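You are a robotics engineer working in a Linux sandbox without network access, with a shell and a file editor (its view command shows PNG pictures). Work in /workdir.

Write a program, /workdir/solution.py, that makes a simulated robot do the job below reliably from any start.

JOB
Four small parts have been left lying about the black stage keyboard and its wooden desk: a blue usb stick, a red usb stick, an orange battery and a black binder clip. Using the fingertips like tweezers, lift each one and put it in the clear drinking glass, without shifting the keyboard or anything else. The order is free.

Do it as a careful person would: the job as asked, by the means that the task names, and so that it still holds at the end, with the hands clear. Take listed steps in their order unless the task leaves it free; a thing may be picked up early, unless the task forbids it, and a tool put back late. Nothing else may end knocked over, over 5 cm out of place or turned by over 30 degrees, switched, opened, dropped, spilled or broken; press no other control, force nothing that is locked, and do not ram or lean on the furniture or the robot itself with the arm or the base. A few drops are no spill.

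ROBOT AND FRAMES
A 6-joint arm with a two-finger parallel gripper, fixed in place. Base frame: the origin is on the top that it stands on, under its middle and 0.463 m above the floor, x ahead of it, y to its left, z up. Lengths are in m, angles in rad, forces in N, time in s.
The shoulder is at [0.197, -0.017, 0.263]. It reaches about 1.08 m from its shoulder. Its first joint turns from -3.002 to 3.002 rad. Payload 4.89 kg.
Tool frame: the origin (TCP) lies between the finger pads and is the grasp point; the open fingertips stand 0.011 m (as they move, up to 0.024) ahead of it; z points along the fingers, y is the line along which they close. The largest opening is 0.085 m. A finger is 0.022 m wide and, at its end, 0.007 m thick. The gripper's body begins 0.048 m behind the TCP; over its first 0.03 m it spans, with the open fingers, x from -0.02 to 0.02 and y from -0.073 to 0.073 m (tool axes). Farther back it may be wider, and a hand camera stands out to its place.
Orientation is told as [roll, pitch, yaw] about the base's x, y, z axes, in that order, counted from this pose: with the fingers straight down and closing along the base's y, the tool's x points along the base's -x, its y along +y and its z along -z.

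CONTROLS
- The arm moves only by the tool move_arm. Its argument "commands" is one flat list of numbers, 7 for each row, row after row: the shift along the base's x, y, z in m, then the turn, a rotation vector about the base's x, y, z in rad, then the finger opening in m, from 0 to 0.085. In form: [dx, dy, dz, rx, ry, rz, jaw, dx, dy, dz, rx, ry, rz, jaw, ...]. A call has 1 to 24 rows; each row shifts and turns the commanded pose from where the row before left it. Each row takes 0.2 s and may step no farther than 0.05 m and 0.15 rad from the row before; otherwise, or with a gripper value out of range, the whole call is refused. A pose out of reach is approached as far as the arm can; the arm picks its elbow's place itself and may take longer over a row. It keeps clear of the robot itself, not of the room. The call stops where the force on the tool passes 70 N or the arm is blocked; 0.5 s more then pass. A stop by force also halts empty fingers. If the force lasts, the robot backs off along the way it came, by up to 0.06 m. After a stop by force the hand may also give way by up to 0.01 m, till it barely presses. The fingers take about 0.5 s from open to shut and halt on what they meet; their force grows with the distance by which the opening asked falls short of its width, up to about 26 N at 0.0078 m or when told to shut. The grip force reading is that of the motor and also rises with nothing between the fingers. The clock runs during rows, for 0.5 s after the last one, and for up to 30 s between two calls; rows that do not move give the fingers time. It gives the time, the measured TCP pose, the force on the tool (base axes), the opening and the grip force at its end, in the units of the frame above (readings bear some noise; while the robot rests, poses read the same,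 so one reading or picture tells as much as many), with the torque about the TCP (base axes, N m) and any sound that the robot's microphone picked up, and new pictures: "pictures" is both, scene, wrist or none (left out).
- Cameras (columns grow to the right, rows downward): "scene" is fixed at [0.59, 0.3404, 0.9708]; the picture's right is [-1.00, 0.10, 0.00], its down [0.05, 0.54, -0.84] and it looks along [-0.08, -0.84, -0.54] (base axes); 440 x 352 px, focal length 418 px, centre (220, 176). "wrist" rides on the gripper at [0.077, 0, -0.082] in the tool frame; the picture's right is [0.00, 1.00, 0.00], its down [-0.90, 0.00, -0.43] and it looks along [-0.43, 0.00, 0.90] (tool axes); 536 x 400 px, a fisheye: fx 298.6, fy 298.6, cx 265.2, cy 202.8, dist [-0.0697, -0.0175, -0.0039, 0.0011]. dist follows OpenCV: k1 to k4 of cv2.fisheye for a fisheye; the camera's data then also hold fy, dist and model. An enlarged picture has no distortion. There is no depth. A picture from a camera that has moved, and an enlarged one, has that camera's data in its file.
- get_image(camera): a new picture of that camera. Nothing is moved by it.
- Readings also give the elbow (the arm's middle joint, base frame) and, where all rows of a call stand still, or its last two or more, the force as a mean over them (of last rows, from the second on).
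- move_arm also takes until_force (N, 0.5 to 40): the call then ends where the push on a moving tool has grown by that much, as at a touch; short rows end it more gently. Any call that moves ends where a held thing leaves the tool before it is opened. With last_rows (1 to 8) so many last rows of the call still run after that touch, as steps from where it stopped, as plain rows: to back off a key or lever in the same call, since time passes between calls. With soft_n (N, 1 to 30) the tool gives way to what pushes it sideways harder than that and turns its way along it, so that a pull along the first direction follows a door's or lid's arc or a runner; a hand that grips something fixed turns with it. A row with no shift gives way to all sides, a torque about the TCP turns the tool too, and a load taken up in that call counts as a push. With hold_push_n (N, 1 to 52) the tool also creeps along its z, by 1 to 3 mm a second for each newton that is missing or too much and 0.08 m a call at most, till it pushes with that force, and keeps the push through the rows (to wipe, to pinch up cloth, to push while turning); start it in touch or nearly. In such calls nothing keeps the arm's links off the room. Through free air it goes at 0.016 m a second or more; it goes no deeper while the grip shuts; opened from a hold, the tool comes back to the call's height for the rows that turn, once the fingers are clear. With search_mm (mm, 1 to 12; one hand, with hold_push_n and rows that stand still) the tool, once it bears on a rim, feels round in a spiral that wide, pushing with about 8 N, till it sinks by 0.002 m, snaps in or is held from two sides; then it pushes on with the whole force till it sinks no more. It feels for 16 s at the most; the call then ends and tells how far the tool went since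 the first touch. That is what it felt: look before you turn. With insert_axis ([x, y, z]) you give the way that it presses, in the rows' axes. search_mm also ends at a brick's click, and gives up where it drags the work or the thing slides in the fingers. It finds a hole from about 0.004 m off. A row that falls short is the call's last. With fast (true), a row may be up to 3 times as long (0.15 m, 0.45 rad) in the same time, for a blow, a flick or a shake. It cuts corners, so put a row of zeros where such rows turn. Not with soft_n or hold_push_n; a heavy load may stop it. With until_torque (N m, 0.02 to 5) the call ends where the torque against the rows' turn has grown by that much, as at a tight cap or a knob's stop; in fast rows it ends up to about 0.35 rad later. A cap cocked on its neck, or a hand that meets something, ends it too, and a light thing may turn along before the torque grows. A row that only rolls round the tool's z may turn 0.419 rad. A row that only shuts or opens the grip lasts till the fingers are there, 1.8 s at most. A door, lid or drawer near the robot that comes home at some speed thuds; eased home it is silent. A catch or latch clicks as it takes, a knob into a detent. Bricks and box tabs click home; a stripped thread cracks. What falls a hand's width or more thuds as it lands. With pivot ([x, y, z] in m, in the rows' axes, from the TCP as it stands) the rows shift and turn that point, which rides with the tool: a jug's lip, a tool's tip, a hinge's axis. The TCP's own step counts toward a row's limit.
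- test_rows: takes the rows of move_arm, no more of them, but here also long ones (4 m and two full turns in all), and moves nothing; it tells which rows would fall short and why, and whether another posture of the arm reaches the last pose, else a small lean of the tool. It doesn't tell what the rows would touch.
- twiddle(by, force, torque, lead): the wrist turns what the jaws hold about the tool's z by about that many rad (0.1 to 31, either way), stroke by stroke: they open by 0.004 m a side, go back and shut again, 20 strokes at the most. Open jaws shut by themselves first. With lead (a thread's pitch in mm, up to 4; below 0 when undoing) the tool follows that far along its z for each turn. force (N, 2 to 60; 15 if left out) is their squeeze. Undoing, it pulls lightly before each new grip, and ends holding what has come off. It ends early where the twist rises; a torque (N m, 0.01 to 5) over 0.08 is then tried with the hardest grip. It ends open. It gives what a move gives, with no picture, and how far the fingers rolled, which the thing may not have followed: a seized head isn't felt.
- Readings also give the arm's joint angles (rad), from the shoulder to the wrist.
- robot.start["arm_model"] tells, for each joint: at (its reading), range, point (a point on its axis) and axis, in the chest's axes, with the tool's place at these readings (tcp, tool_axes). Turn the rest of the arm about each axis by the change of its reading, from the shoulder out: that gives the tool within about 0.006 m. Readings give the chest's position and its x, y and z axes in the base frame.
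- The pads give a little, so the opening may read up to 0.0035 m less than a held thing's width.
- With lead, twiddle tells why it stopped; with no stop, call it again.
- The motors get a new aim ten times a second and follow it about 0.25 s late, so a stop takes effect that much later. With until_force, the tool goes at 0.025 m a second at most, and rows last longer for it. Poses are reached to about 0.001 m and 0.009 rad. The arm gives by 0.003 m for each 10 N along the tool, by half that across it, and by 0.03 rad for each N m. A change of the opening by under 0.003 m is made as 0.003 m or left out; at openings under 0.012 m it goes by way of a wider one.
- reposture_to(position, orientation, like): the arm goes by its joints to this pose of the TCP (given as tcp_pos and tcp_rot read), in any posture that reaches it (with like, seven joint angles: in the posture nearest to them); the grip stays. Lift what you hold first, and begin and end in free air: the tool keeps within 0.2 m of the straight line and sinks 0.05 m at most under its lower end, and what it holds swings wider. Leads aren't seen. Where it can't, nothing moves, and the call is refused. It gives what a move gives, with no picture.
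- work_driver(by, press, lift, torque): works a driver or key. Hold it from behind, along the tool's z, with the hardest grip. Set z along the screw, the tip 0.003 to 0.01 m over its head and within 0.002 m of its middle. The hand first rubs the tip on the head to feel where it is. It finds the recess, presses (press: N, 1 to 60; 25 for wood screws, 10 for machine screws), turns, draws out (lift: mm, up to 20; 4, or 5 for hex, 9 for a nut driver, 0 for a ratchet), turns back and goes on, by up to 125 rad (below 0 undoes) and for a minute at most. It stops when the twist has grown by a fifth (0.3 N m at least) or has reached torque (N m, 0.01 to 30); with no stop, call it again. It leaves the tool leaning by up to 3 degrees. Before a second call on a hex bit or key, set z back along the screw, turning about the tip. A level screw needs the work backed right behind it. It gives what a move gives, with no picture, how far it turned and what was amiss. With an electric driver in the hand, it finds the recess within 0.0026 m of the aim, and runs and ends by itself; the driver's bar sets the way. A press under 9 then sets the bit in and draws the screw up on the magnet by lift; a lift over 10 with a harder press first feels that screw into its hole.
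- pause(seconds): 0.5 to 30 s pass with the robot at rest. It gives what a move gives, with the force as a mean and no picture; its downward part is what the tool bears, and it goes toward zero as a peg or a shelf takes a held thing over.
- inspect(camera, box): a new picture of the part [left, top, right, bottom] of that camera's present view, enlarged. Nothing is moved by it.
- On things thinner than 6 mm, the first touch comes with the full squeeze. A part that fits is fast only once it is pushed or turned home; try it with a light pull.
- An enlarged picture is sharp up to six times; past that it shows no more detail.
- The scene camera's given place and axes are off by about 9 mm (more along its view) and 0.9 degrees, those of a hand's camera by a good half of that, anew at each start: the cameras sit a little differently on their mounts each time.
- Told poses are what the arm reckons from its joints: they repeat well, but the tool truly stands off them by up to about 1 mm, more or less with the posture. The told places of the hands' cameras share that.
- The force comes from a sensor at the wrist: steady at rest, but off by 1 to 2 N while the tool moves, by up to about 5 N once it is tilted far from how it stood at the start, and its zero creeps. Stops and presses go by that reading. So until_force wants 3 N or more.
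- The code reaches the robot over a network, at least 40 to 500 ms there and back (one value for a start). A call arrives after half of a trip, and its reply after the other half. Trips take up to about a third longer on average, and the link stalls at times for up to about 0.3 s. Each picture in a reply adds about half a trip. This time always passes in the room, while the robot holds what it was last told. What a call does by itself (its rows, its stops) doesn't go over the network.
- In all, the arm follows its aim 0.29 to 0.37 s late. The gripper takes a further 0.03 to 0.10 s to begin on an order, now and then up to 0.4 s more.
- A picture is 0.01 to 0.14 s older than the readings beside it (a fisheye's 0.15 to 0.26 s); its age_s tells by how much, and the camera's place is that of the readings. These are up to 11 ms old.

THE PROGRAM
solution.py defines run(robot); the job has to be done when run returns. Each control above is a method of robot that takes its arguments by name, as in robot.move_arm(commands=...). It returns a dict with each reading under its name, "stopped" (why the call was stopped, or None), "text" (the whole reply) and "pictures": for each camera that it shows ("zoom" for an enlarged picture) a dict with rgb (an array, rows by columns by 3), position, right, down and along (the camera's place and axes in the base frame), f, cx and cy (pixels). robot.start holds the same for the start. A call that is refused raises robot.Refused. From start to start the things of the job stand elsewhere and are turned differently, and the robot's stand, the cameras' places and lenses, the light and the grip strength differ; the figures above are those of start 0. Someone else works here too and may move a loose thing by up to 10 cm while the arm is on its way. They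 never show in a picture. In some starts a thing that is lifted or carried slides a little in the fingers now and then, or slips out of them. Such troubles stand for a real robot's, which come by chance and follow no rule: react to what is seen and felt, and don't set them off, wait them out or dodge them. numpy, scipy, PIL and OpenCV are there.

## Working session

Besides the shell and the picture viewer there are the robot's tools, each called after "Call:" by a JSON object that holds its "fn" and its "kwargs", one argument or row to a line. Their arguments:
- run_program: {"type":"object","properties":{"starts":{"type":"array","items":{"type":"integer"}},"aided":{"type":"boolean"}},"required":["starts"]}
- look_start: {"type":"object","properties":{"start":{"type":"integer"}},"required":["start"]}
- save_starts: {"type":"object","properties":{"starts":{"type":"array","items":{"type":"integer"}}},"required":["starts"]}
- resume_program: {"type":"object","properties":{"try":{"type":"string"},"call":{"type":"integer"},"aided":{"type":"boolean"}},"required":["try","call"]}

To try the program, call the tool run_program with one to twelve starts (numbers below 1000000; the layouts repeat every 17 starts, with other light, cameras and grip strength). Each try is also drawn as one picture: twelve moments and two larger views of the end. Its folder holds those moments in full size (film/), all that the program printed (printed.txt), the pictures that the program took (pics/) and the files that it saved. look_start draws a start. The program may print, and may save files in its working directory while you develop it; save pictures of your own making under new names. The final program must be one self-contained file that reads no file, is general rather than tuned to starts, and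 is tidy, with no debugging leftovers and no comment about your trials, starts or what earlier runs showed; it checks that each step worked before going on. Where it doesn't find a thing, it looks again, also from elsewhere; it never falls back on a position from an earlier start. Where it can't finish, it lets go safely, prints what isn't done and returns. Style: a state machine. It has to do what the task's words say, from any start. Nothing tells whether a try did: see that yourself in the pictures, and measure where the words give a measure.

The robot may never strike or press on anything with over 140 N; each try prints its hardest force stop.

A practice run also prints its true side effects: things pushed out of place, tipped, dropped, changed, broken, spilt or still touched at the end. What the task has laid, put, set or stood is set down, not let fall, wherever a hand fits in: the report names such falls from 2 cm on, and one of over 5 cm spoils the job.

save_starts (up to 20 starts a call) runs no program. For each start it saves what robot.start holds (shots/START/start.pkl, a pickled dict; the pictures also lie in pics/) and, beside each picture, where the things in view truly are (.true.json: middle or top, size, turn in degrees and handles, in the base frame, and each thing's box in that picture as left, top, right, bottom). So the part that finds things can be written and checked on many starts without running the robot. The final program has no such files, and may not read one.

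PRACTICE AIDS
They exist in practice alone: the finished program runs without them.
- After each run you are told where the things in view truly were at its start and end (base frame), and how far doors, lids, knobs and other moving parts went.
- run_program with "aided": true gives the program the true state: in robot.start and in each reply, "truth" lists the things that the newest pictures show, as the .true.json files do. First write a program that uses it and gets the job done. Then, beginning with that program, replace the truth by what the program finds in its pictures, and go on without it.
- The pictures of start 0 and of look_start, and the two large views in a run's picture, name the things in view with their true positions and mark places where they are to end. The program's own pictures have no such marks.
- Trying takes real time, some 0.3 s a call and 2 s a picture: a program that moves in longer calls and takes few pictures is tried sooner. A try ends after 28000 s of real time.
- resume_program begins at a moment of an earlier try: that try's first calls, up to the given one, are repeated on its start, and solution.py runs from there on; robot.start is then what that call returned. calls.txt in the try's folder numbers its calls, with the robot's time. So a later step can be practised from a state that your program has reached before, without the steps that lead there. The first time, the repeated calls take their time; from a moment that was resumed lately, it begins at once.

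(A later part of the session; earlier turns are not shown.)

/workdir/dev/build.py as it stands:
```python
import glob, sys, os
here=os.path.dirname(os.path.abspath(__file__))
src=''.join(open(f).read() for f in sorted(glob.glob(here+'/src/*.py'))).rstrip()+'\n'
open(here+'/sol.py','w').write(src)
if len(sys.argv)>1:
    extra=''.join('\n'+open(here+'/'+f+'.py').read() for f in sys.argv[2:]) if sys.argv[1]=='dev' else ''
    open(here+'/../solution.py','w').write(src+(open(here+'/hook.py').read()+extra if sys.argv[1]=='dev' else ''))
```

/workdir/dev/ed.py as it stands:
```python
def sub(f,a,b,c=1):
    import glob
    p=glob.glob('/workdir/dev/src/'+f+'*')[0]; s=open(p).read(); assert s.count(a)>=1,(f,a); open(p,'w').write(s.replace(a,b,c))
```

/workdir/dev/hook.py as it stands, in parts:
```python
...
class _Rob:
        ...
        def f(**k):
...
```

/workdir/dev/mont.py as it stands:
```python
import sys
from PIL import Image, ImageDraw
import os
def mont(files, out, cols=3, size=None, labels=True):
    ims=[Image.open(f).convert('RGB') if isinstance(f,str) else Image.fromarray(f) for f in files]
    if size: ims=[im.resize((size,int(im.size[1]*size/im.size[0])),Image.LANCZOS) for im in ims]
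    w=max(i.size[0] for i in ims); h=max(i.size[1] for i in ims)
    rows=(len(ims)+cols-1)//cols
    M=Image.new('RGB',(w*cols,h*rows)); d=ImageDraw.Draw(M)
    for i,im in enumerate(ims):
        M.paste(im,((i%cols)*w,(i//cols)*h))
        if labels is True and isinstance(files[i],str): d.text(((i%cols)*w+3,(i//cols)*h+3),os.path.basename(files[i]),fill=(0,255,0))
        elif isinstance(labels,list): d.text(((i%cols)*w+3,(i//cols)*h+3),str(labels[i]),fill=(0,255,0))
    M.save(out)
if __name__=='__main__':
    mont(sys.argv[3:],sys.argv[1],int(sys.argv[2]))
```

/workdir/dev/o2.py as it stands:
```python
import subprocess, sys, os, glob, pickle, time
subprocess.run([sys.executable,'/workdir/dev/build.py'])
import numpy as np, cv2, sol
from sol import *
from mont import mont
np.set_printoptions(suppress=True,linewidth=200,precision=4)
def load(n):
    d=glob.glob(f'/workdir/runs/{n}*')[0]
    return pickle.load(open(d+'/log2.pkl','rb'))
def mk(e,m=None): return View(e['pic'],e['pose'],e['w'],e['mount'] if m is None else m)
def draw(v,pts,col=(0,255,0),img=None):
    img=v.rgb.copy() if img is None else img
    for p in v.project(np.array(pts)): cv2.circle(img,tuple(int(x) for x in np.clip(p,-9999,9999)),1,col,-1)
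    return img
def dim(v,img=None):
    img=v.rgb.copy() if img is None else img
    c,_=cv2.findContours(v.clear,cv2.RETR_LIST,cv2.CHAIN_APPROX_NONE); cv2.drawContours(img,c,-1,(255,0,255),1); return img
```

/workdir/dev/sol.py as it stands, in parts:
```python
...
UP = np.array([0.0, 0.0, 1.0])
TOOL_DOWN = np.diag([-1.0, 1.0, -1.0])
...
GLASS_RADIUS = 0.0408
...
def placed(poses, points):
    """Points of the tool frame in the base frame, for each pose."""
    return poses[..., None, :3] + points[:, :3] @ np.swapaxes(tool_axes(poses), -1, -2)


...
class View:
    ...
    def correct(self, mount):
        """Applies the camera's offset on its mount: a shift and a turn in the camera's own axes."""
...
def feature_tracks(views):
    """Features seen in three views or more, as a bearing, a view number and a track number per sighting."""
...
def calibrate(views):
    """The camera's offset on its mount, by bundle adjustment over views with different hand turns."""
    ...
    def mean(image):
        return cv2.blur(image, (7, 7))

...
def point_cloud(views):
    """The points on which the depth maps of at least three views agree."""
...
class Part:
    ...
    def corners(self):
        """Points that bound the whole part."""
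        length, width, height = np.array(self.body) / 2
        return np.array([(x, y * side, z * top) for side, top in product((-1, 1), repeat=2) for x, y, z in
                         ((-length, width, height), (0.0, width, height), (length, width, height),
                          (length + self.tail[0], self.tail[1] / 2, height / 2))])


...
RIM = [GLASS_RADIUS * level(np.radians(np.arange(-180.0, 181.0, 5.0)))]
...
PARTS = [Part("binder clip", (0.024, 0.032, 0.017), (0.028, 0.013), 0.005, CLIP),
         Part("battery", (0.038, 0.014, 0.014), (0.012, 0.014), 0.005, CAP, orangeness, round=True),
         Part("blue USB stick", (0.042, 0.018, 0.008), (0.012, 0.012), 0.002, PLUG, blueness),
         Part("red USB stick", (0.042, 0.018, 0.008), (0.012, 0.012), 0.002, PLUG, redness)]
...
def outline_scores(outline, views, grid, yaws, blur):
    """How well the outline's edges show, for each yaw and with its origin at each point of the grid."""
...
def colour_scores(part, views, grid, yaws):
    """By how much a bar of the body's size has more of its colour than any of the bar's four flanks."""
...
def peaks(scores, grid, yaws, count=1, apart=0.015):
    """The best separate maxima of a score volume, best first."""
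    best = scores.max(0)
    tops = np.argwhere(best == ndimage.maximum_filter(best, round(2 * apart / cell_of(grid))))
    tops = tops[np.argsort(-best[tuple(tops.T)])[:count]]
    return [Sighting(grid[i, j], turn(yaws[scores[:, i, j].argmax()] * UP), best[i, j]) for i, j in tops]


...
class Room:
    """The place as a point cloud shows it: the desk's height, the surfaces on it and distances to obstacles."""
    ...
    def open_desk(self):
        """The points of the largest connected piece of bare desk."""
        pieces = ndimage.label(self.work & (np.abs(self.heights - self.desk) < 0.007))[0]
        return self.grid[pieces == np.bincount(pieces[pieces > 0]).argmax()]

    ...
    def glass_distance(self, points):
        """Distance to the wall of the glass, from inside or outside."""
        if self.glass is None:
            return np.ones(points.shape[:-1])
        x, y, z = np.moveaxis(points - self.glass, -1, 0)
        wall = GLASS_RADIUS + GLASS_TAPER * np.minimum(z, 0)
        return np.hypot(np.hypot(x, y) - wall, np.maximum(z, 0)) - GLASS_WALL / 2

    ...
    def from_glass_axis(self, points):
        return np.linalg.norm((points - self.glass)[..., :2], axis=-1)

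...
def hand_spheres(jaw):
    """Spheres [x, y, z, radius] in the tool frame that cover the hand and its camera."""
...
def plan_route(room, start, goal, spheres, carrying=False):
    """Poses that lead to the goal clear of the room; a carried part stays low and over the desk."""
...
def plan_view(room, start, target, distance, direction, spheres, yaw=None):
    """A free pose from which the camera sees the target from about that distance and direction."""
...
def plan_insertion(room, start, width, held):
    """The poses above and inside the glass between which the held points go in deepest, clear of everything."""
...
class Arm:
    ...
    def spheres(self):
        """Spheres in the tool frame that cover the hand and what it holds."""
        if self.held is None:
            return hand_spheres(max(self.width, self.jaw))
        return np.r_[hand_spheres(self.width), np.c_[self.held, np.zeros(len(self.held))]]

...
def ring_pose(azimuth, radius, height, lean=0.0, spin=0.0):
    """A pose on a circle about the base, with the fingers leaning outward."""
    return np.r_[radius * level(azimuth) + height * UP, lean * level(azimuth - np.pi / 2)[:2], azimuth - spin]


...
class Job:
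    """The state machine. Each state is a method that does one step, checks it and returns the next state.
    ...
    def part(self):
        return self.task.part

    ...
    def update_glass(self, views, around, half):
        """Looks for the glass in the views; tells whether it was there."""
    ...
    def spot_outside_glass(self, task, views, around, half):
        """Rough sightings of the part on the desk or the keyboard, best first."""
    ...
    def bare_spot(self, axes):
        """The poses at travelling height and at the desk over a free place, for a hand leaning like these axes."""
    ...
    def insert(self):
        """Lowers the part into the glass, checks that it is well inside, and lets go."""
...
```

```bash
cd /workdir/dev && sed -n '/== gauge/,/== tick_off bin/p' ../runs/021_start52/trace.txt | grep -vE "plan_route|plan_view|spot|== choose" | cut -c1-220
```

```text
[58.9 c37 r280] == gauge  [ 0.5595 -0.3043  0.6541 -0.2507 -0.004   0.1656] w 0.0852
[91.4 c38 r297]    grip 0.018 -> 0.0177 F 0.1 [1.0, -0.8, 0.3]
[94.9 c40 r302]    find_rim [19] [ 0.4551 -0.4266  0.3866] 0.6s
[100.6 c41 r307]    feel True err mm [ 0.3 -0.3  0.2 -2.   5.   2. ] z 0.333 F [0.7, 0.3, 0.0]
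[100.6 c42 r309]    !! stopped in row 11: the force on the tool changed by as much as was asked; the commanded pose now lies on the row's line, as far along as the tool got
[103.5 c43 r310]    !! stopped in row 4: the force on the tool changed by as much as was asked; the commanded pose now lies on the row's line, as far along as the tool got
[105.0 c43 r310]    feel False err mm [-0.  -0.5  6.6  2.   0.   2. ] z 0.3254 F [0.4, 0.1, 0.8]
[107.6 c44 r312] == aim binder clip [ 0.4838 -0.5501  0.4287  0.002  -0.     -0.007 ] w 0.0177
[107.6 c44 r312]    plan_grasp  pinch [ 0.3236 -0.5004  0.3251  0.     -0.      1.1667] aside [0.0275 0.0644 0.    ] w 0.032 open 0.046 cost 0.0 pull None 0.1s
[110.6 c46 r316]    find_rim [20] [ 0.4079 -0.4623  0.386 ] 0.4s
[113.2 c49 r322]    find_rim [22] None 0.2s
[113.2 c50 r325]    measure [21, 23] ([ 0.3216 -0.5038  0.3095] [ 0.   0.  67.8] 0.65) 1.7s
[113.2 c50 r325]    plan_grasp  pinch [ 0.3208 -0.5059  0.3251  0.     -0.      1.1825] aside [0.0265 0.0648 0.    ] w 0.032 open 0.046 cost 0.2 pull None 0.1s
[117.2 c51 r328] == approach binder clip [ 0.3212 -0.506   0.428   0.0009 -0.0058  1.178 ] w 0.0461
[121.5 c52 r331]    feel True err mm [ 0.3 -0.   0.6 -3.  -2.   0.5] z 0.3537 F [0.7, 0.7, 0.4]
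[121.5 c54 r334]    still_there  True 0.1s
[124.7 c55 r336]    feel True err mm [ 0.3 -0.2 -0.3  3.7  3.9  0.5] z 0.3288 F [0.1, 0.4, 0.3]
[124.7 c55 r336] == pinch binder clip [ 0.3211 -0.5061  0.3288  0.0037  0.0039  1.183 ] w 0.0461
[126.8 c56 r338]    feel True err mm [-0.5  0.4  0.1 -1.1 -2.8  0.5] z 0.3252 F [0.5, 0.0, 0.4]
[128.6 c57 r341]    grip 0.0 -> 0.032 F 33.8 [0.5, 0.1, 0.3]
[131.4 c58 r344] == carry binder clip [ 0.3211 -0.5062  0.4282 -0.0008 -0.0019  1.183 ] w 0.032
[131.4 c58 r344]    plan_insertion  [ 0.4099 -0.4563  0.4308  0.      0.      1.183 ] [ 0.4099 -0.4563  0.3724  0.      0.      1.183 ] 0.6s
[134.8 c60 r352]    find_rim [26] [ 0.4072 -0.4619  0.386 ] 0.6s
[136.7 c61 r354] == insert binder clip [ 0.4099 -0.4562  0.4311  0.0037  0.0039  1.183 ] w 0.032
[136.7 c62 r357]    !! stopped in row 10: the force on the tool changed by as much as was asked; the commanded pose now lies on the row's line, as far along as the tool got
[139.3 c63 r359]    !! stopped in row 3: the force on the tool changed by as much as was asked; the commanded pose now lies on the row's line, as far along as the tool got
[140.5 c63 r359]    feel False err mm [ 0.2 -0.5 36.9  3.7  3.9  0. ] z 0.4093 F [0.4, 0.1, 1.0]
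[142.1 c64 r361]    EXC Setback('the binder clip met something before it was inside the glass')
[142.1 c64 r361] == recover binder clip [ 0.4097 -0.4565  0.4123  0.0037  0.0039  1.183 ] w 0.032
[143.7 c65 r362] == carry binder clip [ 0.4092 -0.4558  0.4307 -0.0008 -0.0019  1.183 ] w 0.032
[143.7 c65 r363]    plan_insertion  [ 0.4132 -0.4619  0.4308  0.      0.     -0.1316] [ 0.4132 -0.4619  0.3744  0.      0.     -0.1316] 0.3s
[148.2 c67 r370]    find_rim [27] [ 0.4049 -0.4619  0.386 ] 0.6s
[150.2 c68 r372] == insert binder clip [ 0.4116 -0.4617  0.4309 -0.0016  0.0032 -0.136 ] w 0.032
[150.2 c69 r375]    !! stopped in row 10: the force on the tool changed by as much as was asked; the commanded pose now lies on the row's line, as far along as the tool got
[152.7 c70 r376]    !! stopped in row 3: the force on the tool changed by as much as was asked; the commanded pose now lies on the row's line, as far along as the tool got
[153.9 c70 r376]    feel False err mm [ 0.5 -0.2 35.2 -1.7  2.3 -4.4] z 0.4096 F [0.0, -0.1, 1.1]
[155.6 c71 r378]    EXC Setback('the binder clip met something before it was inside the glass')
[155.6 c71 r378] == recover binder clip [ 0.4113 -0.4621  0.4126 -0.0016  0.0032 -0.136 ] w 0.032
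[157.2 c72 r380] == set_down binder clip [ 0.4108 -0.4615  0.4306  0.0008 -0.0092 -0.127 ] w 0.032
[160.5 c74 r389]    find_rim [28] [ 0.4074 -0.4617  0.386 ] 0.5s
[166.2 c75 r395]    feel True err mm [ 0.3 -0.3  0.6 -0.1  1.   0.7] z 0.3334 F [0.6, 0.0, -0.1]
[166.2 c76 r398]    !! stopped in row 11: the force on the tool changed by as much as was asked; the commanded pose now lies on the row's line, as far along as the tool got
[169.0 c77 r400]    !! stopped in row 4: the force on the tool changed by as much as was asked; the commanded pose now lies on the row's line, as far along as the tool got
[170.4 c77 r400]    feel False err mm [ 0.1 -0.3  6.4 -0.4  3.   0.7] z 0.3252 F [0.2, -0.2, 0.8]
[172.2 c78 r402]    grip 0.04 -> 0.0408 F 0.1 [0.1, -0.5, 0.1]
[174.9 c81 r408] == aim binder clip [ 0.4635 -0.5709  0.4294 -0.0001  0.001   0.136 ] w 0.0408
[174.9 c81 r408]    plan_grasp  pinch [ 0.4702 -0.5702  0.3251  0.     -0.     -2.9749] aside [-0.069  -0.0116  0.    ] w 0.032 open 0.046 cost 0.0 pull None 0.1s
[182.9 c84 r416]    find_rim [31] [ 0.407  -0.4613  0.386 ] 0.3s
[185.4 c87 r421]    find_rim [33] [ 0.409  -0.4631  0.386 ] 0.3s
[185.4 c88 r424]    measure [32, 34] ([ 0.4657 -0.5719  0.3095] [0.  0.  8.1] 0.72) 1.4s
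[185.4 c88 r424]    plan_grasp  pinch [ 0.4706 -0.5712  0.3251  0.     -0.     -2.9995] aside [-0.0693 -0.0099  0.    ] w 0.032 open 0.046 cost 0.0 pull None 0.0s
[189.3 c89 r426] == approach binder clip [ 0.4706 -0.571   0.4288  0.0023 -0.0017 -3.    ] w 0.0461
[193.7 c90 r430]    feel True err mm [-0.  -0.   0.2  2.3 -1.7 -0.5] z 0.3533 F [0.3, 0.0, 0.3]
[193.7 c92 r432]    still_there  True 0.1s
[196.8 c93 r435]    feel True err mm [-0.   0.1 -0.3 -4.4  2.4 -0.5] z 0.3288 F [0.4, -0.1, -0.2]
[196.8 c93 r435] == pinch binder clip [ 0.4706 -0.5711  0.3288 -0.0044  0.0024 -3.    ] w 0.0461
[198.8 c94 r436]    feel True err mm [-0.2  0.1  0.1  4.2 -1.4 -0.5] z 0.3252 F [0.5, 0.4, 0.2]
[200.6 c95 r439]    grip 0.0 -> 0.032 F 34.2 [0.7, 0.2, 0.3]
[203.6 c96 r443] == carry binder clip [ 0.4705 -0.5711  0.4284  0.0042 -0.0014 -3.    ] w 0.032
[203.6 c96 r443]    plan_insertion  [ 0.405  -0.4631  0.4311  0.      0.     -3.    ] [ 0.405  -0.4631  0.3704  0.      0.     -3.    ] 0.3s
[207.1 c98 r450]    find_rim [37] [ 0.4066 -0.4635  0.386 ] 0.3s
[208.9 c99 r453] == insert binder clip [ 0.4028 -0.4628  0.4312 -0.0033  0.0016 -3.    ] w 0.032
[214.4 c100 r460]    feel True err mm [ 0.2  0.5  0.3 -5.2  1.3  0. ] z 0.3707 F [0.5, 0.0, 0.2]
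[214.4 c101 r461]    rim_surrounds_hand  True 0.0s
[216.4 c102 r464]    grip 0.036 -> 0.036 F 0.0 [0.1, 0.1, 0.0]
[218.8 c103 r467] == confirm binder clip [ 0.4021 -0.4637  0.431  -0.0033  0.0016 -3.    ] w 0.036
[220.7 c105 r470]    find_rim [39] [ 0.4082 -0.4635  0.386 ] 0.2s
[220.7 c106 r472] == tick_off binder clip [ 0.3296 -0.4647  0.4348  0.0033 -0.248  -3.1125] w 0.036
```

View /workdir/pics/a.png

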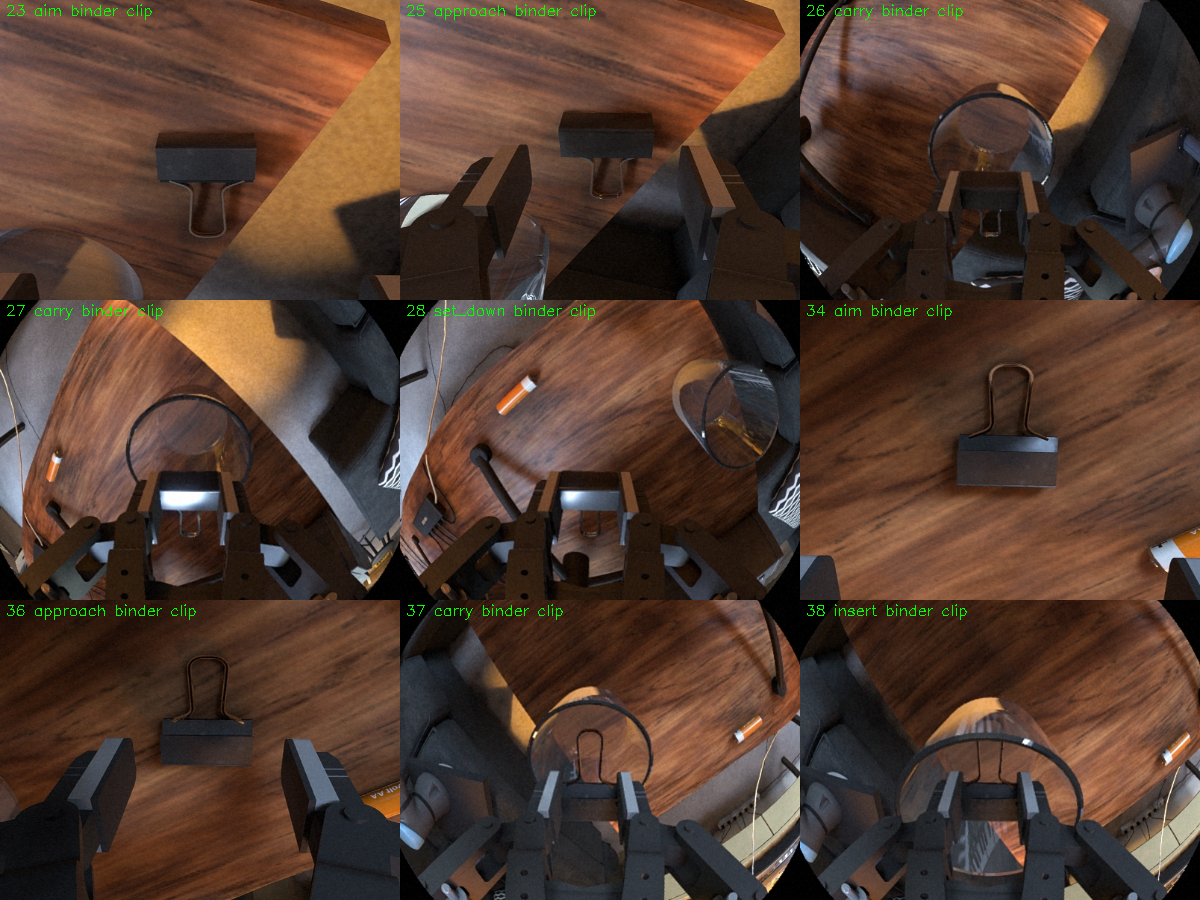

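```bash
cd /workdir/dev && python - <<'E'
from ed import sub
sub('d',"""        gaps = np.minimum.accumulate((room.glass_distance(placed(poses, spheres)) - spheres[:, 3]).min(-1), 1)
""","""        points = placed(poses, spheres)
        outside = (points[..., 2] < room.glass[2]) & (room.from_glass_axis(points) > GLASS_RADIUS)
        gaps = np.minimum.accumulate((room.glass_distance(points) * ~outside - spheres[:, 3]).min(-1), 1)
""")
E
cat > t35.py <<'E'
from o2 import *
import tracemalloc, resource
D=load(sys.argv[1]); L=D['log']
sv=[e for e in L if e['tag'].startswith('survey')]
views=[mk(e,np.zeros(6)) for e in sv if e['pic'].get('dist') is not None]; cl=[mk(e,np.zeros(6)) for e in sv if e['pic'].get('dist') is None]
print(len(views),len(cl),cl[0].rgb.shape); del D,L
def rss(): return resource.getrusage(resource.RUSAGE_SELF).ru_maxrss//1024
tracemalloc.start()
def T(name,f):
    tracemalloc.reset_peak(); t=time.process_time(); b=tracemalloc.get_traced_memory()[0]; r=f(); c,p=tracemalloc.get_traced_memory()
    print(name,f'{time.process_time()-t:.1f}s peak +{(p-b)/1e6:.0f} MB kept +{(c-b)/1e6:.0f} maxrss {rss()}'); return r
print('rss',rss())
ft=T('tracks',lambda:feature_tracks(views)); print(len(ft[0]),ft[2].max())
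m=T('calibrate',lambda:calibrate(views)); print(m*1000)
for v in views+cl: v.correct(m)
cloud=T('cloud',lambda:point_cloud(views)); print(cloud.shape)
room=T('room',lambda:Room(cloud))
class R: start=None
j=Job(R); j.room=room
T('glass',lambda:j.update_glass(views,room.middle,0.33))
for t in j.tasks[:2]:
    T('spot',lambda:j.spot_outside_glass(t,views,room.middle,0.4) if t.part.colour else j.spot_outside_glass(t,cl,room.open_desk().mean(0),0.3))
sp=hand_spheres(0.018)
T('view',lambda:plan_view(room,ring_pose(-0.8,0.6,0.5),room.glass,0.22,UP,sp))
T('route',lambda:plan_route(room,ring_pose(-0.3,0.8,0.5),ring_pose(-0.8,0.6,0.45),sp,True))
T('ins',lambda:plan_insertion(room,ring_pose(-0.8,0.6,0.45),0.018,PARTS[2].corners()+[0,0,0.02]))
j.arm.reading=dict(grip_width=0.018,tcp_pos=np.array([.5,-.5,.5]),tcp_rot=[0,0,0]); j.arm.reading['joint angles']=[0]*7
T('bare',lambda:j.bare_spot(TOOL_DOWN))
E
python t35.py 021_start52
```

```text
15 4 (536, 536, 3)
rss 160
tracks 6.9s peak +84 MB kept +0 maxrss 259
3731 894
calibrate 9.2s peak +84 MB kept +0 maxrss 293
[  3.7564   4.0908  -1.9828  -7.9627  10.5571 -12.6678]
cloud 15.3s peak +78 MB kept +7 maxrss 293
(293973, 3)
room 1.7s peak +401 MB kept +29 maxrss 557
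glass 3.0s peak +63 MB kept +2 maxrss 557
spot 5.5s peak +229 MB kept +9 maxrss 557
spot 0.7s peak +47 MB kept +4 maxrss 557
view 0.0s peak +3 MB kept +0 maxrss 557
route 0.6s peak +14 MB kept +0 maxrss 557
ins 0.5s peak +40 MB kept +0 maxrss 557
bare 0.1s peak +28 MB kept +0 maxrss 557
```

```bash
cd /workdir/dev && python - <<'E'
from ed import sub
sub('d','''class Room:
    """The place''','''def distance_field(solid, reach):
    """For each cell of a volume the distance to the nearest solid one, in cells and up to reach."""
    squares = np.stack([np.minimum(cv2.distanceTransform(np.uint8(~layer), cv2.DIST_L2, cv2.DIST_MASK_PRECISE), reach)
                        for layer in np.moveaxis(solid, 2, 0).copy()], 2) ** 2
    return np.sqrt(ndimage.grey_erosion(squares, structure=-np.arange(-reach, reach + 1.0)[None, None] ** 2))


class Room:
    """The place''')
sub('d','''        inside = np.maximum(ndimage.distance_transform_edt(solid) - 1, 0)
        self.field = np.float32(ndimage.distance_transform_edt(~solid) - inside) * self.CELL
''','''        self.field = (distance_field(solid, 25) - np.maximum(distance_field(~solid, 8) - 1, 0)) * self.CELL
''')
sub('d','''        running = np.cumsum(counts[:, :, levels < self.desk + 0.16], 2)
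''','''        running = np.cumsum(counts[:, :, levels < self.desk + 0.16], 2)
''')
sub('d','''(np.bincount(pieces.ravel())[pieces] > 60)      # low specks are noise''','''(np.bincount(pieces[solid], minlength=2) > 60)[pieces]    # low specks are noise''')
sub('c','''def peaks(scores, grid, yaws, count=1, apart=0.015):
    """The best separate maxima of a score volume, best first."""
    best = scores.max(0)
''','''def peaks(scores, grid, yaws, allowed, count=1, apart=0.015):
    """The best separate maxima of a score volume at the allowed points of its grid, best first."""
    best = scores.max(0) * allowed
''')
sub('c',"peaks(colour_scores(part, views, grid, yaws) * allowed, grid, yaws, count)","peaks(colour_scores(part, views, grid, yaws), grid, yaws, allowed, count)")
sub('c',"peaks(outline_scores(part.outline, views, grid, yaws, cell) * allowed, grid, yaws, count)","peaks(outline_scores(part.outline, views, grid, yaws, cell), grid, yaws, allowed, count)")
sub('c',"peaks(outline_scores(outline, views, grid, yaws, 0.0006) * near, grid, yaws)[0]","peaks(outline_scores(outline, views, grid, yaws, 0.0006), grid, yaws, near)[0]")
sub('c',"peaks(outline_scores(RIM, views, grid, [0.0], 0.0015) * allowed, grid, [0.0], 5, 0.005)","peaks(outline_scores(RIM, views, grid, [0.0], 0.0015), grid, [0.0], allowed, 5, 0.005)")
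E
python t35.py 021_start52; python - <<'E'
import sys; sys.path.insert(0,'/workdir/dev')
from o2 import *
rng=np.random.default_rng(0); s=rng.random((60,50,40))>0.9995; s[:,:,30:]=0
print(np.abs(np.minimum(ndimage.distance_transform_edt(~s),25)-distance_field(s,25)).max(), distance_field(s,25).dtype)
print(np.abs(np.minimum(ndimage.distance_transform_edt(s),8)-distance_field(~s,8)).max())
E
awk 'length>120{print FILENAME": "FNR}' src/*.py
```

```text
15 4 (536, 536, 3)
rss 161
tracks 6.6s peak +84 MB kept +0 maxrss 275
3731 894
calibrate 9.1s peak +84 MB kept +0 maxrss 275
[  3.7564   4.0908  -1.9828  -7.9627  10.5571 -12.6678]
cloud 16.4s peak +78 MB kept +7 maxrss 275
(293973, 3)
room 1.0s peak +176 MB kept +29 maxrss 355
glass 3.1s peak +63 MB kept +2 maxrss 355
spot 5.3s peak +196 MB kept +9 maxrss 377
spot 0.7s peak +47 MB kept +4 maxrss 377
view 0.0s peak +3 MB kept +0 maxrss 377
route 0.6s peak +14 MB kept +0 maxrss 377
ins 0.5s peak +40 MB kept +0 maxrss 377
bare 0.1s peak +28 MB kept +0 maxrss 377
2.5558179501672385e-06 float32
0.0
src/d_room.py: 53
```

```bash
cd /workdir/dev && python - <<'E'
from ed import sub
sub('d','''        pieces = ndimage.label(solid, np.ones((3, 3, 3)))[0]
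        solid &= (levels > self.desk + 0.04) | (np.bincount(pieces[solid], minlength=2) > 60)[pieces]    # low specks are noise
''','''        pieces = ndimage.label(solid, np.ones((3, 3, 3)))[0]
        solid &= (levels > self.desk + 0.04) | (np.bincount(pieces[solid]) > 60)[pieces]    # low specks are noise
''')
E
grep -E "spot|== (search|review|aim)|measure" ../runs/021_start46/trace.txt | cut -c1-230 | head -40; for d in ../runs/021_*; do grep "spot" $d/trace.txt | sed -n 1,4p | sed -E 's/\[[^]]*\]//g' | awk '{printf "%s | ", $0}' | tr -s ' '; echo; done
```

```text
[68.5 c38 r281]    spot [15, 17, 19] ([ 0.3247 -0.5134  0.3106] [ 0.   0.  23.9] 0.55) ([ 0.5107 -0.6944  0.3106] [ 0.   0.  28.6] 0.30) ([ 0.4577 -0.6724  0.3106] [  0.    0.  133.7] 0.28) 34.7s
[68.5 c38 r285]    spot [14, 16, 18] ([ 0.4415 -0.6553  0.3131] [  0.   0. 144.] 0.16) ([ 0.2675 -0.5253  0.3051] [ 0.  0. 12.] 0.08) ([ 0.2995 -0.4913  0.3051] [ 0.  0. 12.] 0.07) 4.2s
[68.5 c38 r290]    spot [14, 16, 18] ([ 0.6735 -0.2733  0.4251] [ 0.  0. 48.] 0.07) ([ 0.3255 -0.5153  0.3171] [ 0.  0. 96.] 0.05) ([ 0.8315 -0.1833  0.4011] [  0.   0. 108.] 0.05) 4.4s
[68.5 c38 r294]    spot [14, 16, 18] ([ 0.7895 -0.1933  0.4051] [ 0.  0. 36.] 0.16) ([ 0.2635 -0.5373  0.3011] [  0.   0. 120.] 0.03) ([ 0.5515 -0.5813  0.3051] [  0.   0. 156.] 0.03) 4.4s
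[118.8 c45 r338] == aim binder clip [ 0.485  -0.5533  0.4289 -0.004  -0.002   0.003 ] w 0.0185
[124.2 c51 r350]    spot [22, 24] ([ 0.3247 -0.5126  0.3106] [ 0.   0.  22.9] 0.63) 0.8s
[124.2 c51 r350]    measure [22, 24] ([ 0.3243 -0.5126  0.3106] [ 0.   0.  21.4] 0.68) 1.3s
[162.4 c69 r400]    spot [30] ([ 0.4397 -0.4366  0.3216] [ 0.   0.  22.9] 0.62) 1.9s
[162.4 c69 r400] == aim battery [ 0.502  -0.3803  0.4352 -0.1823  0.1786  0.7534] w 0.0355
[177.7 c76 r419]    spot [32] ([ 0.4415 -0.6553  0.3131] [  0.   0. 132.] 0.34) 0.3s
[177.7 c76 r419]    spot [34] ([ 0.4407 -0.6545  0.3131] [  0.   0. 132.] 0.37) 0.4s
[177.7 c76 r420]    measure [32, 34] ([ 0.4414 -0.6546  0.3091] [  0.    0.  135.1] 0.95) 0.8s
[216.2 c94 r471]    spot [40] ([ 0.4601 -0.4265  0.3281] [  0.   0. 120.] 0.23) 0.3s
[216.2 c94 r471] == search blue USB stick [ 0.3864 -0.386   0.4365 -0.175  -0.1773 -3.7184] w 0.0175
[216.2 c94 r471] == review blue USB stick [ 0.3864 -0.386   0.4365 -0.175  -0.1773 -3.7184] w 0.0175
[219.6 c97 r477]    spot [42] ([ 0.428  -0.4637  0.3281] [  0.   0. 120.] 0.02) 0.2s
[219.6 c97 r477] == search blue USB stick [ 0.3875 -0.3862  0.4354 -0.1759 -0.1778 -3.7205] w 0.0175
[223.6 c100 r484]    spot [44] ([ 0.6135 -0.3253  0.4251] [  0.   0. 132.] 0.07) ([ 0.6575 -0.5033  0.3531] [ 0.  0. 96.] 0.06) ([ 0.6395 -0.3333  0.4211] [  0.   0. 144.] 0.06) 0.2s
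[223.6 c100 r484] == search blue USB stick [ 0.4798 -0.4203  0.4736 -0.0033 -0.2541 -3.2471] w 0.0852
[228.8 c103 r492]    spot [46] ([ 0.7195 -0.3833  0.4171] [ 0.  0. 84.] 0.04) ([ 0.6615 -0.5093  0.3531] [  0.   0. 144.] 0.04) ([ 0.6395 -0.5353  0.3411] [  0.   0. 144.] 0.02) 0.1s
[228.8 c103 r492] == search blue USB stick [ 0.5304 -0.5024  0.426  -0.0054 -0.7484 -2.1807] w 0.0852
[233.3 c106 r499]    spot [48] ([ 0.3955 -0.4493  0.3051] [  0.   0. 156.] 0.04) ([ 0.4775 -0.4653  0.3051] [ 0.  0. 48.] 0.04) ([ 0.6415 -0.5273  0.3171] [ 0.  0. 12.] 0.04) 0.1s
[233.3 c106 r499] == search blue USB stick [ 0.4424 -0.5059  0.4894  0.0027 -0.0013 -2.018 ] w 0.0852
[237.8 c109 r507]    spot [50] ([ 0.6735 -0.2733  0.4251] [ 0.  0. 48.] 0.26) ([ 0.6835 -0.4933  0.4171] [ 0.  0. 48.] 0.08) ([ 0.7435 -0.4913  0.3051] [ 0.  0. 24.] 0.06) 0.1s
[237.8 c109 r507] == aim blue USB stick [ 0.5889 -0.3561  0.6095 -0.0026  0.0036 -2.056 ] w 0.0852
[249.5 c116 r522]    spot [52] ([ 0.6735 -0.2733  0.4251] [ 0.  0. 48.] 0.33) 0.1s
[249.5 c116 r522]    spot [54] ([ 0.6719 -0.2749  0.4251] [ 0.  0. 48.] 0.33) 0.1s
[249.5 c116 r522]    measure [52, 54] ([ 0.6726 -0.2736  0.4209] [   0.3   -6.1 -135.1] 0.99) 0.5s
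[285.2 c134 r565]    spot [60] ([ 0.4508 -0.4285  0.3281] [ 0.  0. 60.] 0.27) 0.2s
[285.2 c134 r565] == aim red USB stick [ 0.5032 -0.3797  0.4356 -0.1757  0.1726  0.7465] w 0.0216
[297.7 c141 r581]    spot [62] ([ 0.7887 -0.1941  0.4051] [ 0.  0. 36.] 0.34) 0.1s
[297.7 c141 r581]    spot [64] ([ 0.7887 -0.1941  0.4051] [ 0.  0. 36.] 0.34) 0.1s
[297.7 c141 r581]    measure [62, 64] ([ 0.7895 -0.1938  0.4023] [  -1.5   -0.8 -138.8] 0.99) 0.4s
[333.9 c159 r625]    spot [70] ([ 0.4549 -0.4279  0.3281] [ 0.  0. 48.] 0.30) 0.1s
 spot ( 0.55) ( 0.30) ( 0.28) 34.7s | spot ( 0.16) ( 0.08) ( 0.07) 4.2s | spot ( 0.07) ( 0.05) ( 0.05) 4.4s | spot ( 0.16) ( 0.03) ( 0.03) 4.4s | 
 spot ( 0.63) ( 0.29) ( 0.27) 35.6s | spot ( 0.16) ( 0.06) ( 0.04) 5.0s | spot ( 0.17) ( 0.03) ( 0.03) 4.8s | spot ( 0.22) ( 0.03) ( 0.02) 5.1s | 
 spot ( 0.66) ( 0.36) ( 0.31) 34.9s | spot ( 0.14) ( 0.08) ( 0.03) 5.6s | spot ( 0.15) ( 0.04) ( 0.04) 5.1s | spot ( 0.19) ( 0.04) ( 0.02) 5.2s | 

 spot ( 0.69) ( 0.38) ( 0.30) 34.2s | spot ( 0.17) ( 0.07) ( 0.03) 5.0s | spot ( 0.17) ( 0.02) ( 0.02) 4.9s | spot ( 0.22) ( 0.02) ( 0.02) 4.2s | 
 spot ( 0.61) ( 0.31) ( 0.30) 30.0s | spot ( 0.16) ( 0.08) ( 0.03) 2.8s | spot ( 0.16) ( 0.03) ( 0.02) 4.5s | spot ( 0.19) ( 0.02) ( 0.02) 2.2s | 
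 spot ( 0.63) ( 0.29) ( 0.28) 34.2s | spot ( 0.20) ( 0.08) ( 0.05) 4.3s | spot ( 0.16) ( 0.03) ( 0.02) 3.9s | spot ( 0.21) ( 0.02) ( 0.02) 3.5s | 
 spot ( 0.60) ( 0.36) ( 0.33) 27.1s | spot ( 0.17) ( 0.07) ( 0.04) 2.3s | spot ( 0.15) ( 0.03) ( 0.02) 2.0s | spot ( 0.19) ( 0.03) ( 0.02) 2.5s | 
 spot ( 0.65) ( 0.38) ( 0.34) 10.3s | spot ( 0.15) ( 0.06) ( 0.04) 0.9s | spot ( 0.12) ( 0.04) ( 0.04) 0.8s | spot ( 0.19) ( 0.03) ( 0.03) 0.8s | 
 spot ( 0.69) ( 0.32) ( 0.30) 8.0s | spot ( 0.17) ( 0.06) ( 0.04) 0.9s | spot ( 0.21) ( 0.02) ( 0.02) 0.8s | spot ( 0.22) ( 0.02) ( 0.02) 0.9s | 
 spot ( 0.65) ( 0.31) ( 0.27) 15.7s | spot ( 0.14) ( 0.07) ( 0.04) 1.8s | spot ( 0.18) ( 0.02) ( 0.02) 1.8s | spot ( 0.20) ( 0.03) ( 0.02) 1.6s | 
 spot ( 0.61) ( 0.28) ( 0.28) 29.8s | spot ( 0.17) ( 0.06) ( 0.03) 4.3s | spot ( 0.22) ( 0.02) ( 0.02) 2.0s | spot ( 0.23) ( 0.02) ( 0.02) 2.7s | 
```

```bash
cd /workdir/dev && cat t24.py; python t24.py 2>&1 | tail -60
```

```text
import glob,re,sys,numpy as np
uv=lambda p:(round((p[0]+p[1])/2**.5,3),round((p[0]-p[1])/2**.5,3),round(p[2],3))
for d in sorted(sum((glob.glob(f'/workdir/runs/{a}*') for a in sys.argv[1:]),[])):
    ls=open(d+'/trace.txt').read().split('\n'); print(d[-11:])
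    for i,l in enumerate(ls):
        if 'INJECT' in l:
            p=eval(l.split('at ')[1]); 
            nxt=[x for x in ls[i:] if 'truth' in x]
            part=[x for x in ls[:i] if '== carry' in x][-1].split('carry ')[1][:3]
            tr=[eval(x.split('truth ')[1]) for x in nxt[:2]]
            g=[t for t in tr[0] if 'drink' in t[0]]; 
            print('  ',part,'at',uv(p),'glass',uv(g[0][1])[:2] if g else None,'->',[uv(t[1]) for t in tr[-1] if 'drink' not in t[0]])
```

```bash
cd /workdir/dev && cat > cliponly.py <<'E'

# ---- dev: only the clip, dropped again and again
del PARTS[1:]
_DROPS=dict(bin=7); _SEED=2
E
python build.py dev inject cliponly
```

```text
(no output)
```

Call:
{"fn": "run_program", "kwargs": {
  "starts": [35,36,37,39],
  "aided": true
}}

```text
start 35: the program ran to its end; ended at 692 s after 294 calls; force stops 0; side effects: binder clip on the floor; binder clip was dropped, not set down; picture: runs/022_start35/film.png
truly, at the start (base frame, m): usb stick middle [0.673, -0.275, 0.419], turned 135.0 degrees; drinking glass middle [0.455, -0.429, 0.345], turned -51.0 degrees; usb stick middle [0.79, -0.194, 0.401], turned 131.0 degrees; rechargeable battery middle [0.438, -0.651, 0.309], turned 135.0 degrees; binder clip middle [0.327, -0.491, 0.31], turned -22.0 degrees
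truly, at the end (base frame, m): usb stick middle [0.673, -0.275, 0.419], turned 135.0 degrees; drinking glass middle [0.456, -0.429, 0.345], turned -50.0 degrees; usb stick middle [0.79, -0.194, 0.401], turned 131.0 degrees; rechargeable battery middle [0.438, -0.651, 0.309], turned 135.0 degrees; binder clip middle [0.276, -0.441, -0.455], turned -179.0 degrees; channel five treble knob middle [0.654, -0.536, 0.559], turned to 195.0 degrees (shut 0.0, open 270.0); channel six treble knob middle [0.636, -0.516, 0.559], turned to 165.0 degrees (shut 0.0, open 270.0); channel four treble knob middle [0.673, -0.556, 0.559], turned to 225.0 degrees (shut 0.0, open 270.0); channel seven treble knob middle [0.617, -0.496, 0.559], turned to 135.0 degrees (shut 0.0, open 270.0); channel three treble knob middle [0.692, -0.576, 0.559], turned to 135.0 degrees (shut 0.0, open 270.0); white master button middle [0.592, -0.473, 0.552], slid to -0.0 (shut 0.0, open 0.002); channel two treble knob middle [0.71, -0.597, 0.559], turned to 165.0 degrees (shut 0.0, open 270.0); fader controller stand middle [0.664, -0.56, 0.421], turned 135.0 degrees; fader controller cord middle [0.737, -0.727, 0.399]; channel one treble knob middle [0.729, -0.617, 0.559], turned to 195.0 degrees (shut 0.0, open 270.0); channel five bass knob middle [0.675, -0.517, 0.552], turned to 135.0 degrees (shut 0.0, open 270.0)
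truly, parts that move: white master button slides from 0 (shut) to 2 (open) mm: -0 at the start, -0 to -0 on the way, -0 at the end; channel seven treble knob turns from 0 (shut) to 270 (open) degrees: 135 at the start, 135 to 135 on the way, 135 at the end; channel seven bass knob turns from 0 (shut) to 270 (open) degrees: 195 at the start, 195 to 195 on the way, 195 at the end; channel six treble knob turns from 0 (shut) to 270 (open) degrees: 165 at the start, 165 to 165 on the way, 165 at the end; channel seven pan knob turns from 0 (shut) to 270 (open) degrees: 135 at the start, 135 to 135 on the way, 135 at the end; channel six bass knob turns from 0 (shut) to 270 (open) degrees: 225 at the start, 225 to 225 on the way, 225 at the end; channel five treble knob turns from 0 (shut) to 270 (open) degrees: 195 at the start, 195 to 195 on the way, 195 at the end; controller play button slides from 0 (shut) to 2 (open) mm: -0 at the start, -0 to -0 on the way, -0 at the end
carry: the binder clip slipped out of the fingers
carry: the binder clip slipped out of the fingers
carry: the binder clip slipped out of the fingers
pinch: the fingers didn't close on the binder clip as they should
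carry: the binder clip slipped out of the fingers
carry: the binder clip slipped out of the fingers
pinch: the fingers didn't close on the binder clip as they should
drag: the binder clip wasn't felt under the fingertips
pinch: the fingers didn't close on the binder clip as they should
aim: the binder clip isn't where it was thought to be
aim: the binder clip isn't where it was thought to be
review: no free way for the hand
review: no free way for the hand
review: no free way for the hand
review: no free way for the hand
finish: no free way for the hand
finish: no free way for the hand
finish: no free way for the hand
finish: no free way for the hand
finish: no free way for the hand
finish: no free way for the hand
finish: no free way for the hand
finish: no free way for the hand
finish: no free way for the hand
finish: no free way for the hand
finish: no free way for the hand
finish: no free way for the hand
finish: no free way for the hand
finish: no free way for the hand
finish: no free way for the hand
finish: no free way for the hand
finish: no free way for the hand
finish: no free way for the hand
finish: no free way for the hand
finish: no free way for the hand
binder clip: NOT DONE

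start 36: the program ran to its end; ended at 268 s after 126 calls; force stops 0; side effects: none; picture: runs/022_start36/film.png
truly, at the start (base frame, m): usb stick middle [0.673, -0.275, 0.419], turned 135.0 degrees; drinking glass middle [0.528, -0.385, 0.345], turned 15.0 degrees; usb stick middle [0.79, -0.194, 0.401], turned 131.0 degrees; rechargeable battery middle [0.438, -0.651, 0.309], turned 135.0 degrees; binder clip middle [0.349, -0.469, 0.31], turned 137.0 degrees; white master button middle [0.592, -0.473, 0.552], slid to -0.0 (shut 0.0, open 0.002); keyboard power switch middle [0.605, -0.293, 0.424], turned to 11.0 degrees (shut -11.0, open 11.0); channel seven treble knob middle [0.617, -0.496, 0.559], turned to 135.0 degrees (shut 0.0, open 270.0); channel seven bass knob middle [0.638, -0.477, 0.552], turned to 195.0 degrees (shut 0.0, open 270.0); controller play button middle [0.665, -0.407, 0.526], slid to -0.0 (shut 0.0, open 0.002); channel seven pan knob middle [0.658, -0.458, 0.544], turned to 135.0 degrees (shut 0.0, open 270.0); controller stop button middle [0.68, -0.393, 0.52], slid to -0.0 (shut 0.0, open 0.002); channel six treble knob middle [0.636, -0.516, 0.559], turned to 165.0 degrees (shut 0.0, open 270.0); channel seven fader middle [0.676, -0.442, 0.536], slid to 0.06 (shut 0.0, open 0.06); controller record button middle [0.694, -0.379, 0.515], slid to -0.0 (shut 0.0, open 0.002)
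truly, at the end (base frame, m): usb stick middle [0.673, -0.275, 0.419], turned 135.0 degrees; drinking glass middle [0.528, -0.385, 0.345], turned 15.0 degrees; usb stick middle [0.79, -0.194, 0.401], turned 131.0 degrees; rechargeable battery middle [0.438, -0.651, 0.309], turned 135.0 degrees; binder clip middle [0.545, -0.379, 0.335], turned 40.0 degrees; white master button middle [0.592, -0.473, 0.552], slid to -0.0 (shut 0.0, open 0.002); keyboard power switch middle [0.605, -0.293, 0.424], turned to 11.0 degrees (shut -11.0, open 11.0); channel seven treble knob middle [0.617, -0.496, 0.559], turned to 135.0 degrees (shut 0.0, open 270.0); controller play button middle [0.665, -0.407, 0.526], slid to -0.0 (shut 0.0, open 0.002); channel seven bass knob middle [0.638, -0.477, 0.552], turned to 195.0 degrees (shut 0.0, open 270.0); controller stop button middle [0.68, -0.393, 0.52], slid to -0.0 (shut 0.0, open 0.002); channel seven pan knob middle [0.658, -0.458, 0.544], turned to 135.0 degrees (shut 0.0, open 270.0); channel seven fader middle [0.676, -0.442, 0.536], slid to 0.06 (shut 0.0, open 0.06); controller record button middle [0.694, -0.379, 0.515], slid to -0.0 (shut 0.0, open 0.002); channel six treble knob middle [0.636, -0.516, 0.559], turned to 165.0 degrees (shut 0.0, open 270.0); channel six bass knob middle [0.656, -0.497, 0.552], turned to 225.0 degrees (shut 0.0, open 270.0)
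truly, parts that move: white master button slides from 0 (shut) to 2 (open) mm: -0 at the start, -0 to -0 on the way, -0 at the end; keyboard power switch turns from -11 (shut) to 11 (open) degrees: 11 at the start, 11 to 11 on the way, 11 at the end; channel seven treble knob turns from 0 (shut) to 270 (open) degrees: 135 at the start, 135 to 135 on the way, 135 at the end; channel seven bass knob turns from 0 (shut) to 270 (open) degrees: 195 at the start, 195 to 195 on the way, 195 at the end; controller play button slides from 0 (shut) to 2 (open) mm: -0 at the start, -0 to -0 on the way, -0 at the end; channel seven pan knob turns from 0 (shut) to 270 (open) degrees: 135 at the start, 135 to 135 on the way, 135 at the end; controller stop button slides from 0 (shut) to 2 (open) mm: -0 at the start, -0 to -0 on the way, -0 at the end; channel six treble knob turns from 0 (shut) to 270 (open) degrees: 165 at the start, 165 to 165 on the way, 165 at the end
carry: the binder clip slipped out of the fingers
carry: the binder clip slipped out of the fingers
aim: no room for the hand at the binder clip
aim: no room for the hand at the binder clip
aim: the binder clip isn't where it was thought to be
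aim: no room for the hand at the binder clip
binder clip: in the glass

start 37: the program ran to its end; ended at 173 s after 87 calls; force stops 0; side effects: none; picture: runs/022_start37/film.png
truly, at the start (base frame, m): usb stick middle [0.637, -0.31, 0.419], turned 135.0 degrees; drinking glass middle [0.419, -0.426, 0.345], turned -141.0 degrees; usb stick middle [0.754, -0.229, 0.401], turned 131.0 degrees; rechargeable battery middle [0.403, -0.686, 0.309], turned 135.0 degrees; binder clip middle [0.287, -0.569, 0.31], turned -152.0 degrees
truly, at the end (base frame, m): usb stick middle [0.637, -0.31, 0.419], turned 135.0 degrees; drinking glass middle [0.419, -0.426, 0.345], turned -141.0 degrees; usb stick middle [0.754, -0.229, 0.401], turned 131.0 degrees; rechargeable battery middle [0.403, -0.686, 0.309], turned 135.0 degrees; binder clip middle [0.413, -0.426, 0.318], turned 37.0 degrees; white master button middle [0.557, -0.509, 0.552], slid to -0.0 (shut 0.0, open 0.002); channel seven treble knob middle [0.582, -0.531, 0.559], turned to 135.0 degrees (shut 0.0, open 270.0); channel seven bass knob middle [0.602, -0.512, 0.552], turned to 195.0 degrees (shut 0.0, open 270.0); keyboard power switch middle [0.57, -0.328, 0.424], turned to 11.0 degrees (shut -11.0, open 11.0); controller play button middle [0.629, -0.442, 0.526], slid to -0.0 (shut 0.0, open 0.002); channel seven pan knob middle [0.623, -0.493, 0.544], turned to 135.0 degrees (shut 0.0, open 270.0); controller stop button middle [0.644, -0.428, 0.52], slid to -0.0 (shut 0.0, open 0.002); channel six treble knob middle [0.6, -0.551, 0.559], turned to 165.0 degrees (shut 0.0, open 270.0); channel seven fader middle [0.64, -0.477, 0.536], slid to 0.06 (shut 0.0,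 open 0.06); channel six bass knob middle [0.621, -0.532, 0.552], turned to 225.0 degrees (shut 0.0, open 270.0); controller record button middle [0.659, -0.414, 0.515], slid to -0.0 (shut 0.0, open 0.002)
truly, parts that move: white master button slides from 0 (shut) to 2 (open) mm: -0 at the start, -0 to -0 on the way, -0 at the end; channel seven treble knob turns from 0 (shut) to 270 (open) degrees: 135 at the start, 135 to 135 on the way, 135 at the end; channel seven bass knob turns from 0 (shut) to 270 (open) degrees: 195 at the start, 195 to 195 on the way, 195 at the end; channel six treble knob turns from 0 (shut) to 270 (open) degrees: 165 at the start, 165 to 165 on the way, 165 at the end; channel seven pan knob turns from 0 (shut) to 270 (open) degrees: 135 at the start, 135 to 135 on the way, 135 at the end; controller play button slides from 0 (shut) to 2 (open) mm: -0 at the start, -0 to -0 on the way, -0 at the end; channel six bass knob turns from 0 (shut) to 270 (open) degrees: 225 at the start, 225 to 225 on the way, 225 at the end; channel seven fader slides from 0 (shut) to 60 (open) mm: 60 at the start, 60 to 60 on the way, 60 at the end
carry: the binder clip slipped out of the fingers
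carry: the binder clip slipped out of the fingers
binder clip: in the glass

start 39: the program ran to its end; ended at 679 s after 334 calls; force stops 0; side effects: none; picture: runs/022_start39/film.png
truly, at the start (base frame, m): usb stick middle [0.673, -0.346, 0.419], turned 135.0 degrees; drinking glass middle [0.489, -0.473, 0.345], turned -143.0 degrees; usb stick middle [0.79, -0.264, 0.401], turned 131.0 degrees; rechargeable battery middle [0.438, -0.721, 0.309], turned 135.0 degrees; binder clip middle [0.322, -0.62, 0.31], turned 103.0 degrees
truly, at the end (base frame, m): usb stick middle [0.673, -0.346, 0.419], turned 135.0 degrees; drinking glass middle [0.516, -0.467, 0.345], turned -162.0 degrees; usb stick middle [0.79, -0.264, 0.401], turned 131.0 degrees; rechargeable battery middle [0.438, -0.721, 0.309], turned 135.0 degrees; binder clip middle [0.526, -0.582, 0.327], turned 71.0 degrees; keyboard power switch middle [0.605, -0.363, 0.424], turned to 11.0 degrees (shut -11.0, open 11.0); controller play button middle [0.665, -0.477, 0.526], slid to -0.0 (shut 0.0, open 0.002); channel seven treble knob middle [0.617, -0.566, 0.559], turned to 135.0 degrees (shut 0.0, open 270.0); channel seven bass knob middle [0.638, -0.547, 0.552], turned to 195.0 degrees (shut 0.0, open 270.0); controller stop button middle [0.68, -0.463, 0.52], slid to -0.0 (shut 0.0, open 0.002); channel seven pan knob middle [0.658, -0.528, 0.544], turned to 135.0 degrees (shut 0.0, open 270.0); controller record button middle [0.694, -0.45, 0.515], slid to -0.0 (shut 0.0, open 0.002); channel seven fader middle [0.676, -0.512, 0.536], slid to 0.06 (shut 0.0, open 0.06); channel six treble knob middle [0.636, -0.587, 0.559], turned to 165.0 degrees (shut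 0.0, open 270.0); channel six bass knob middle [0.656, -0.568, 0.552], turned to 225.0 degrees (shut 0.0, open 270.0); channel five treble knob middle [0.654, -0.607, 0.559], turned to 195.0 degrees (shut 0.0, open 270.0)
truly, parts that move: highest c key turns from 0 (shut) to 2 (open) degrees: -0 at the start, -0 to -0 on the way, -0 at the end; very high a sharp key turns from 0 (shut) to 3 (open) degrees: -0 at the start, -0 to -0 on the way, -0 at the end; very high b key turns from 0 (shut) to 2 (open) degrees: -0 at the start, -0 to -0 on the way, -0 at the end; white master button slides from 0 (shut) to 2 (open) mm: -0 at the start, -0 to -0 on the way, -0 at the end; very high g sharp key turns from 0 (shut) to 3 (open) degrees: -0 at the start, -0 to -0 on the way, -0 at the end; channel seven fader slides from 0 (shut) to 60 (open) mm: 60 at the start, 60 to 60 on the way, 60 at the end; very high a key turns from 0 (shut) to 2 (open) degrees: -0 at the start, -0 to -0 on the way, -0 at the end; channel seven pan knob turns from 0 (shut) to 270 (open) degrees: 135 at the start, 135 to 135 on the way, 135 at the end
carry: the binder clip slipped out of the fingers
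carry: the binder clip slipped out of the fingers
carry: the binder clip slipped out of the fingers
carry: the binder clip slipped out of the fingers
carry: the binder clip slipped out of the fingers
carry: the binder clip slipped out of the fingers
carry: the binder clip slipped out of the fingers
aim: the binder clip isn't where it was thought to be
aim: the binder clip isn't where it was thought to be
aim: the binder clip isn't where it was thought to be
aim: the binder clip isn't where it was thought to be
aim: the binder clip isn't where it was thought to be
aim: the binder clip isn't where it was thought to be
binder clip: NOT FOUND
```

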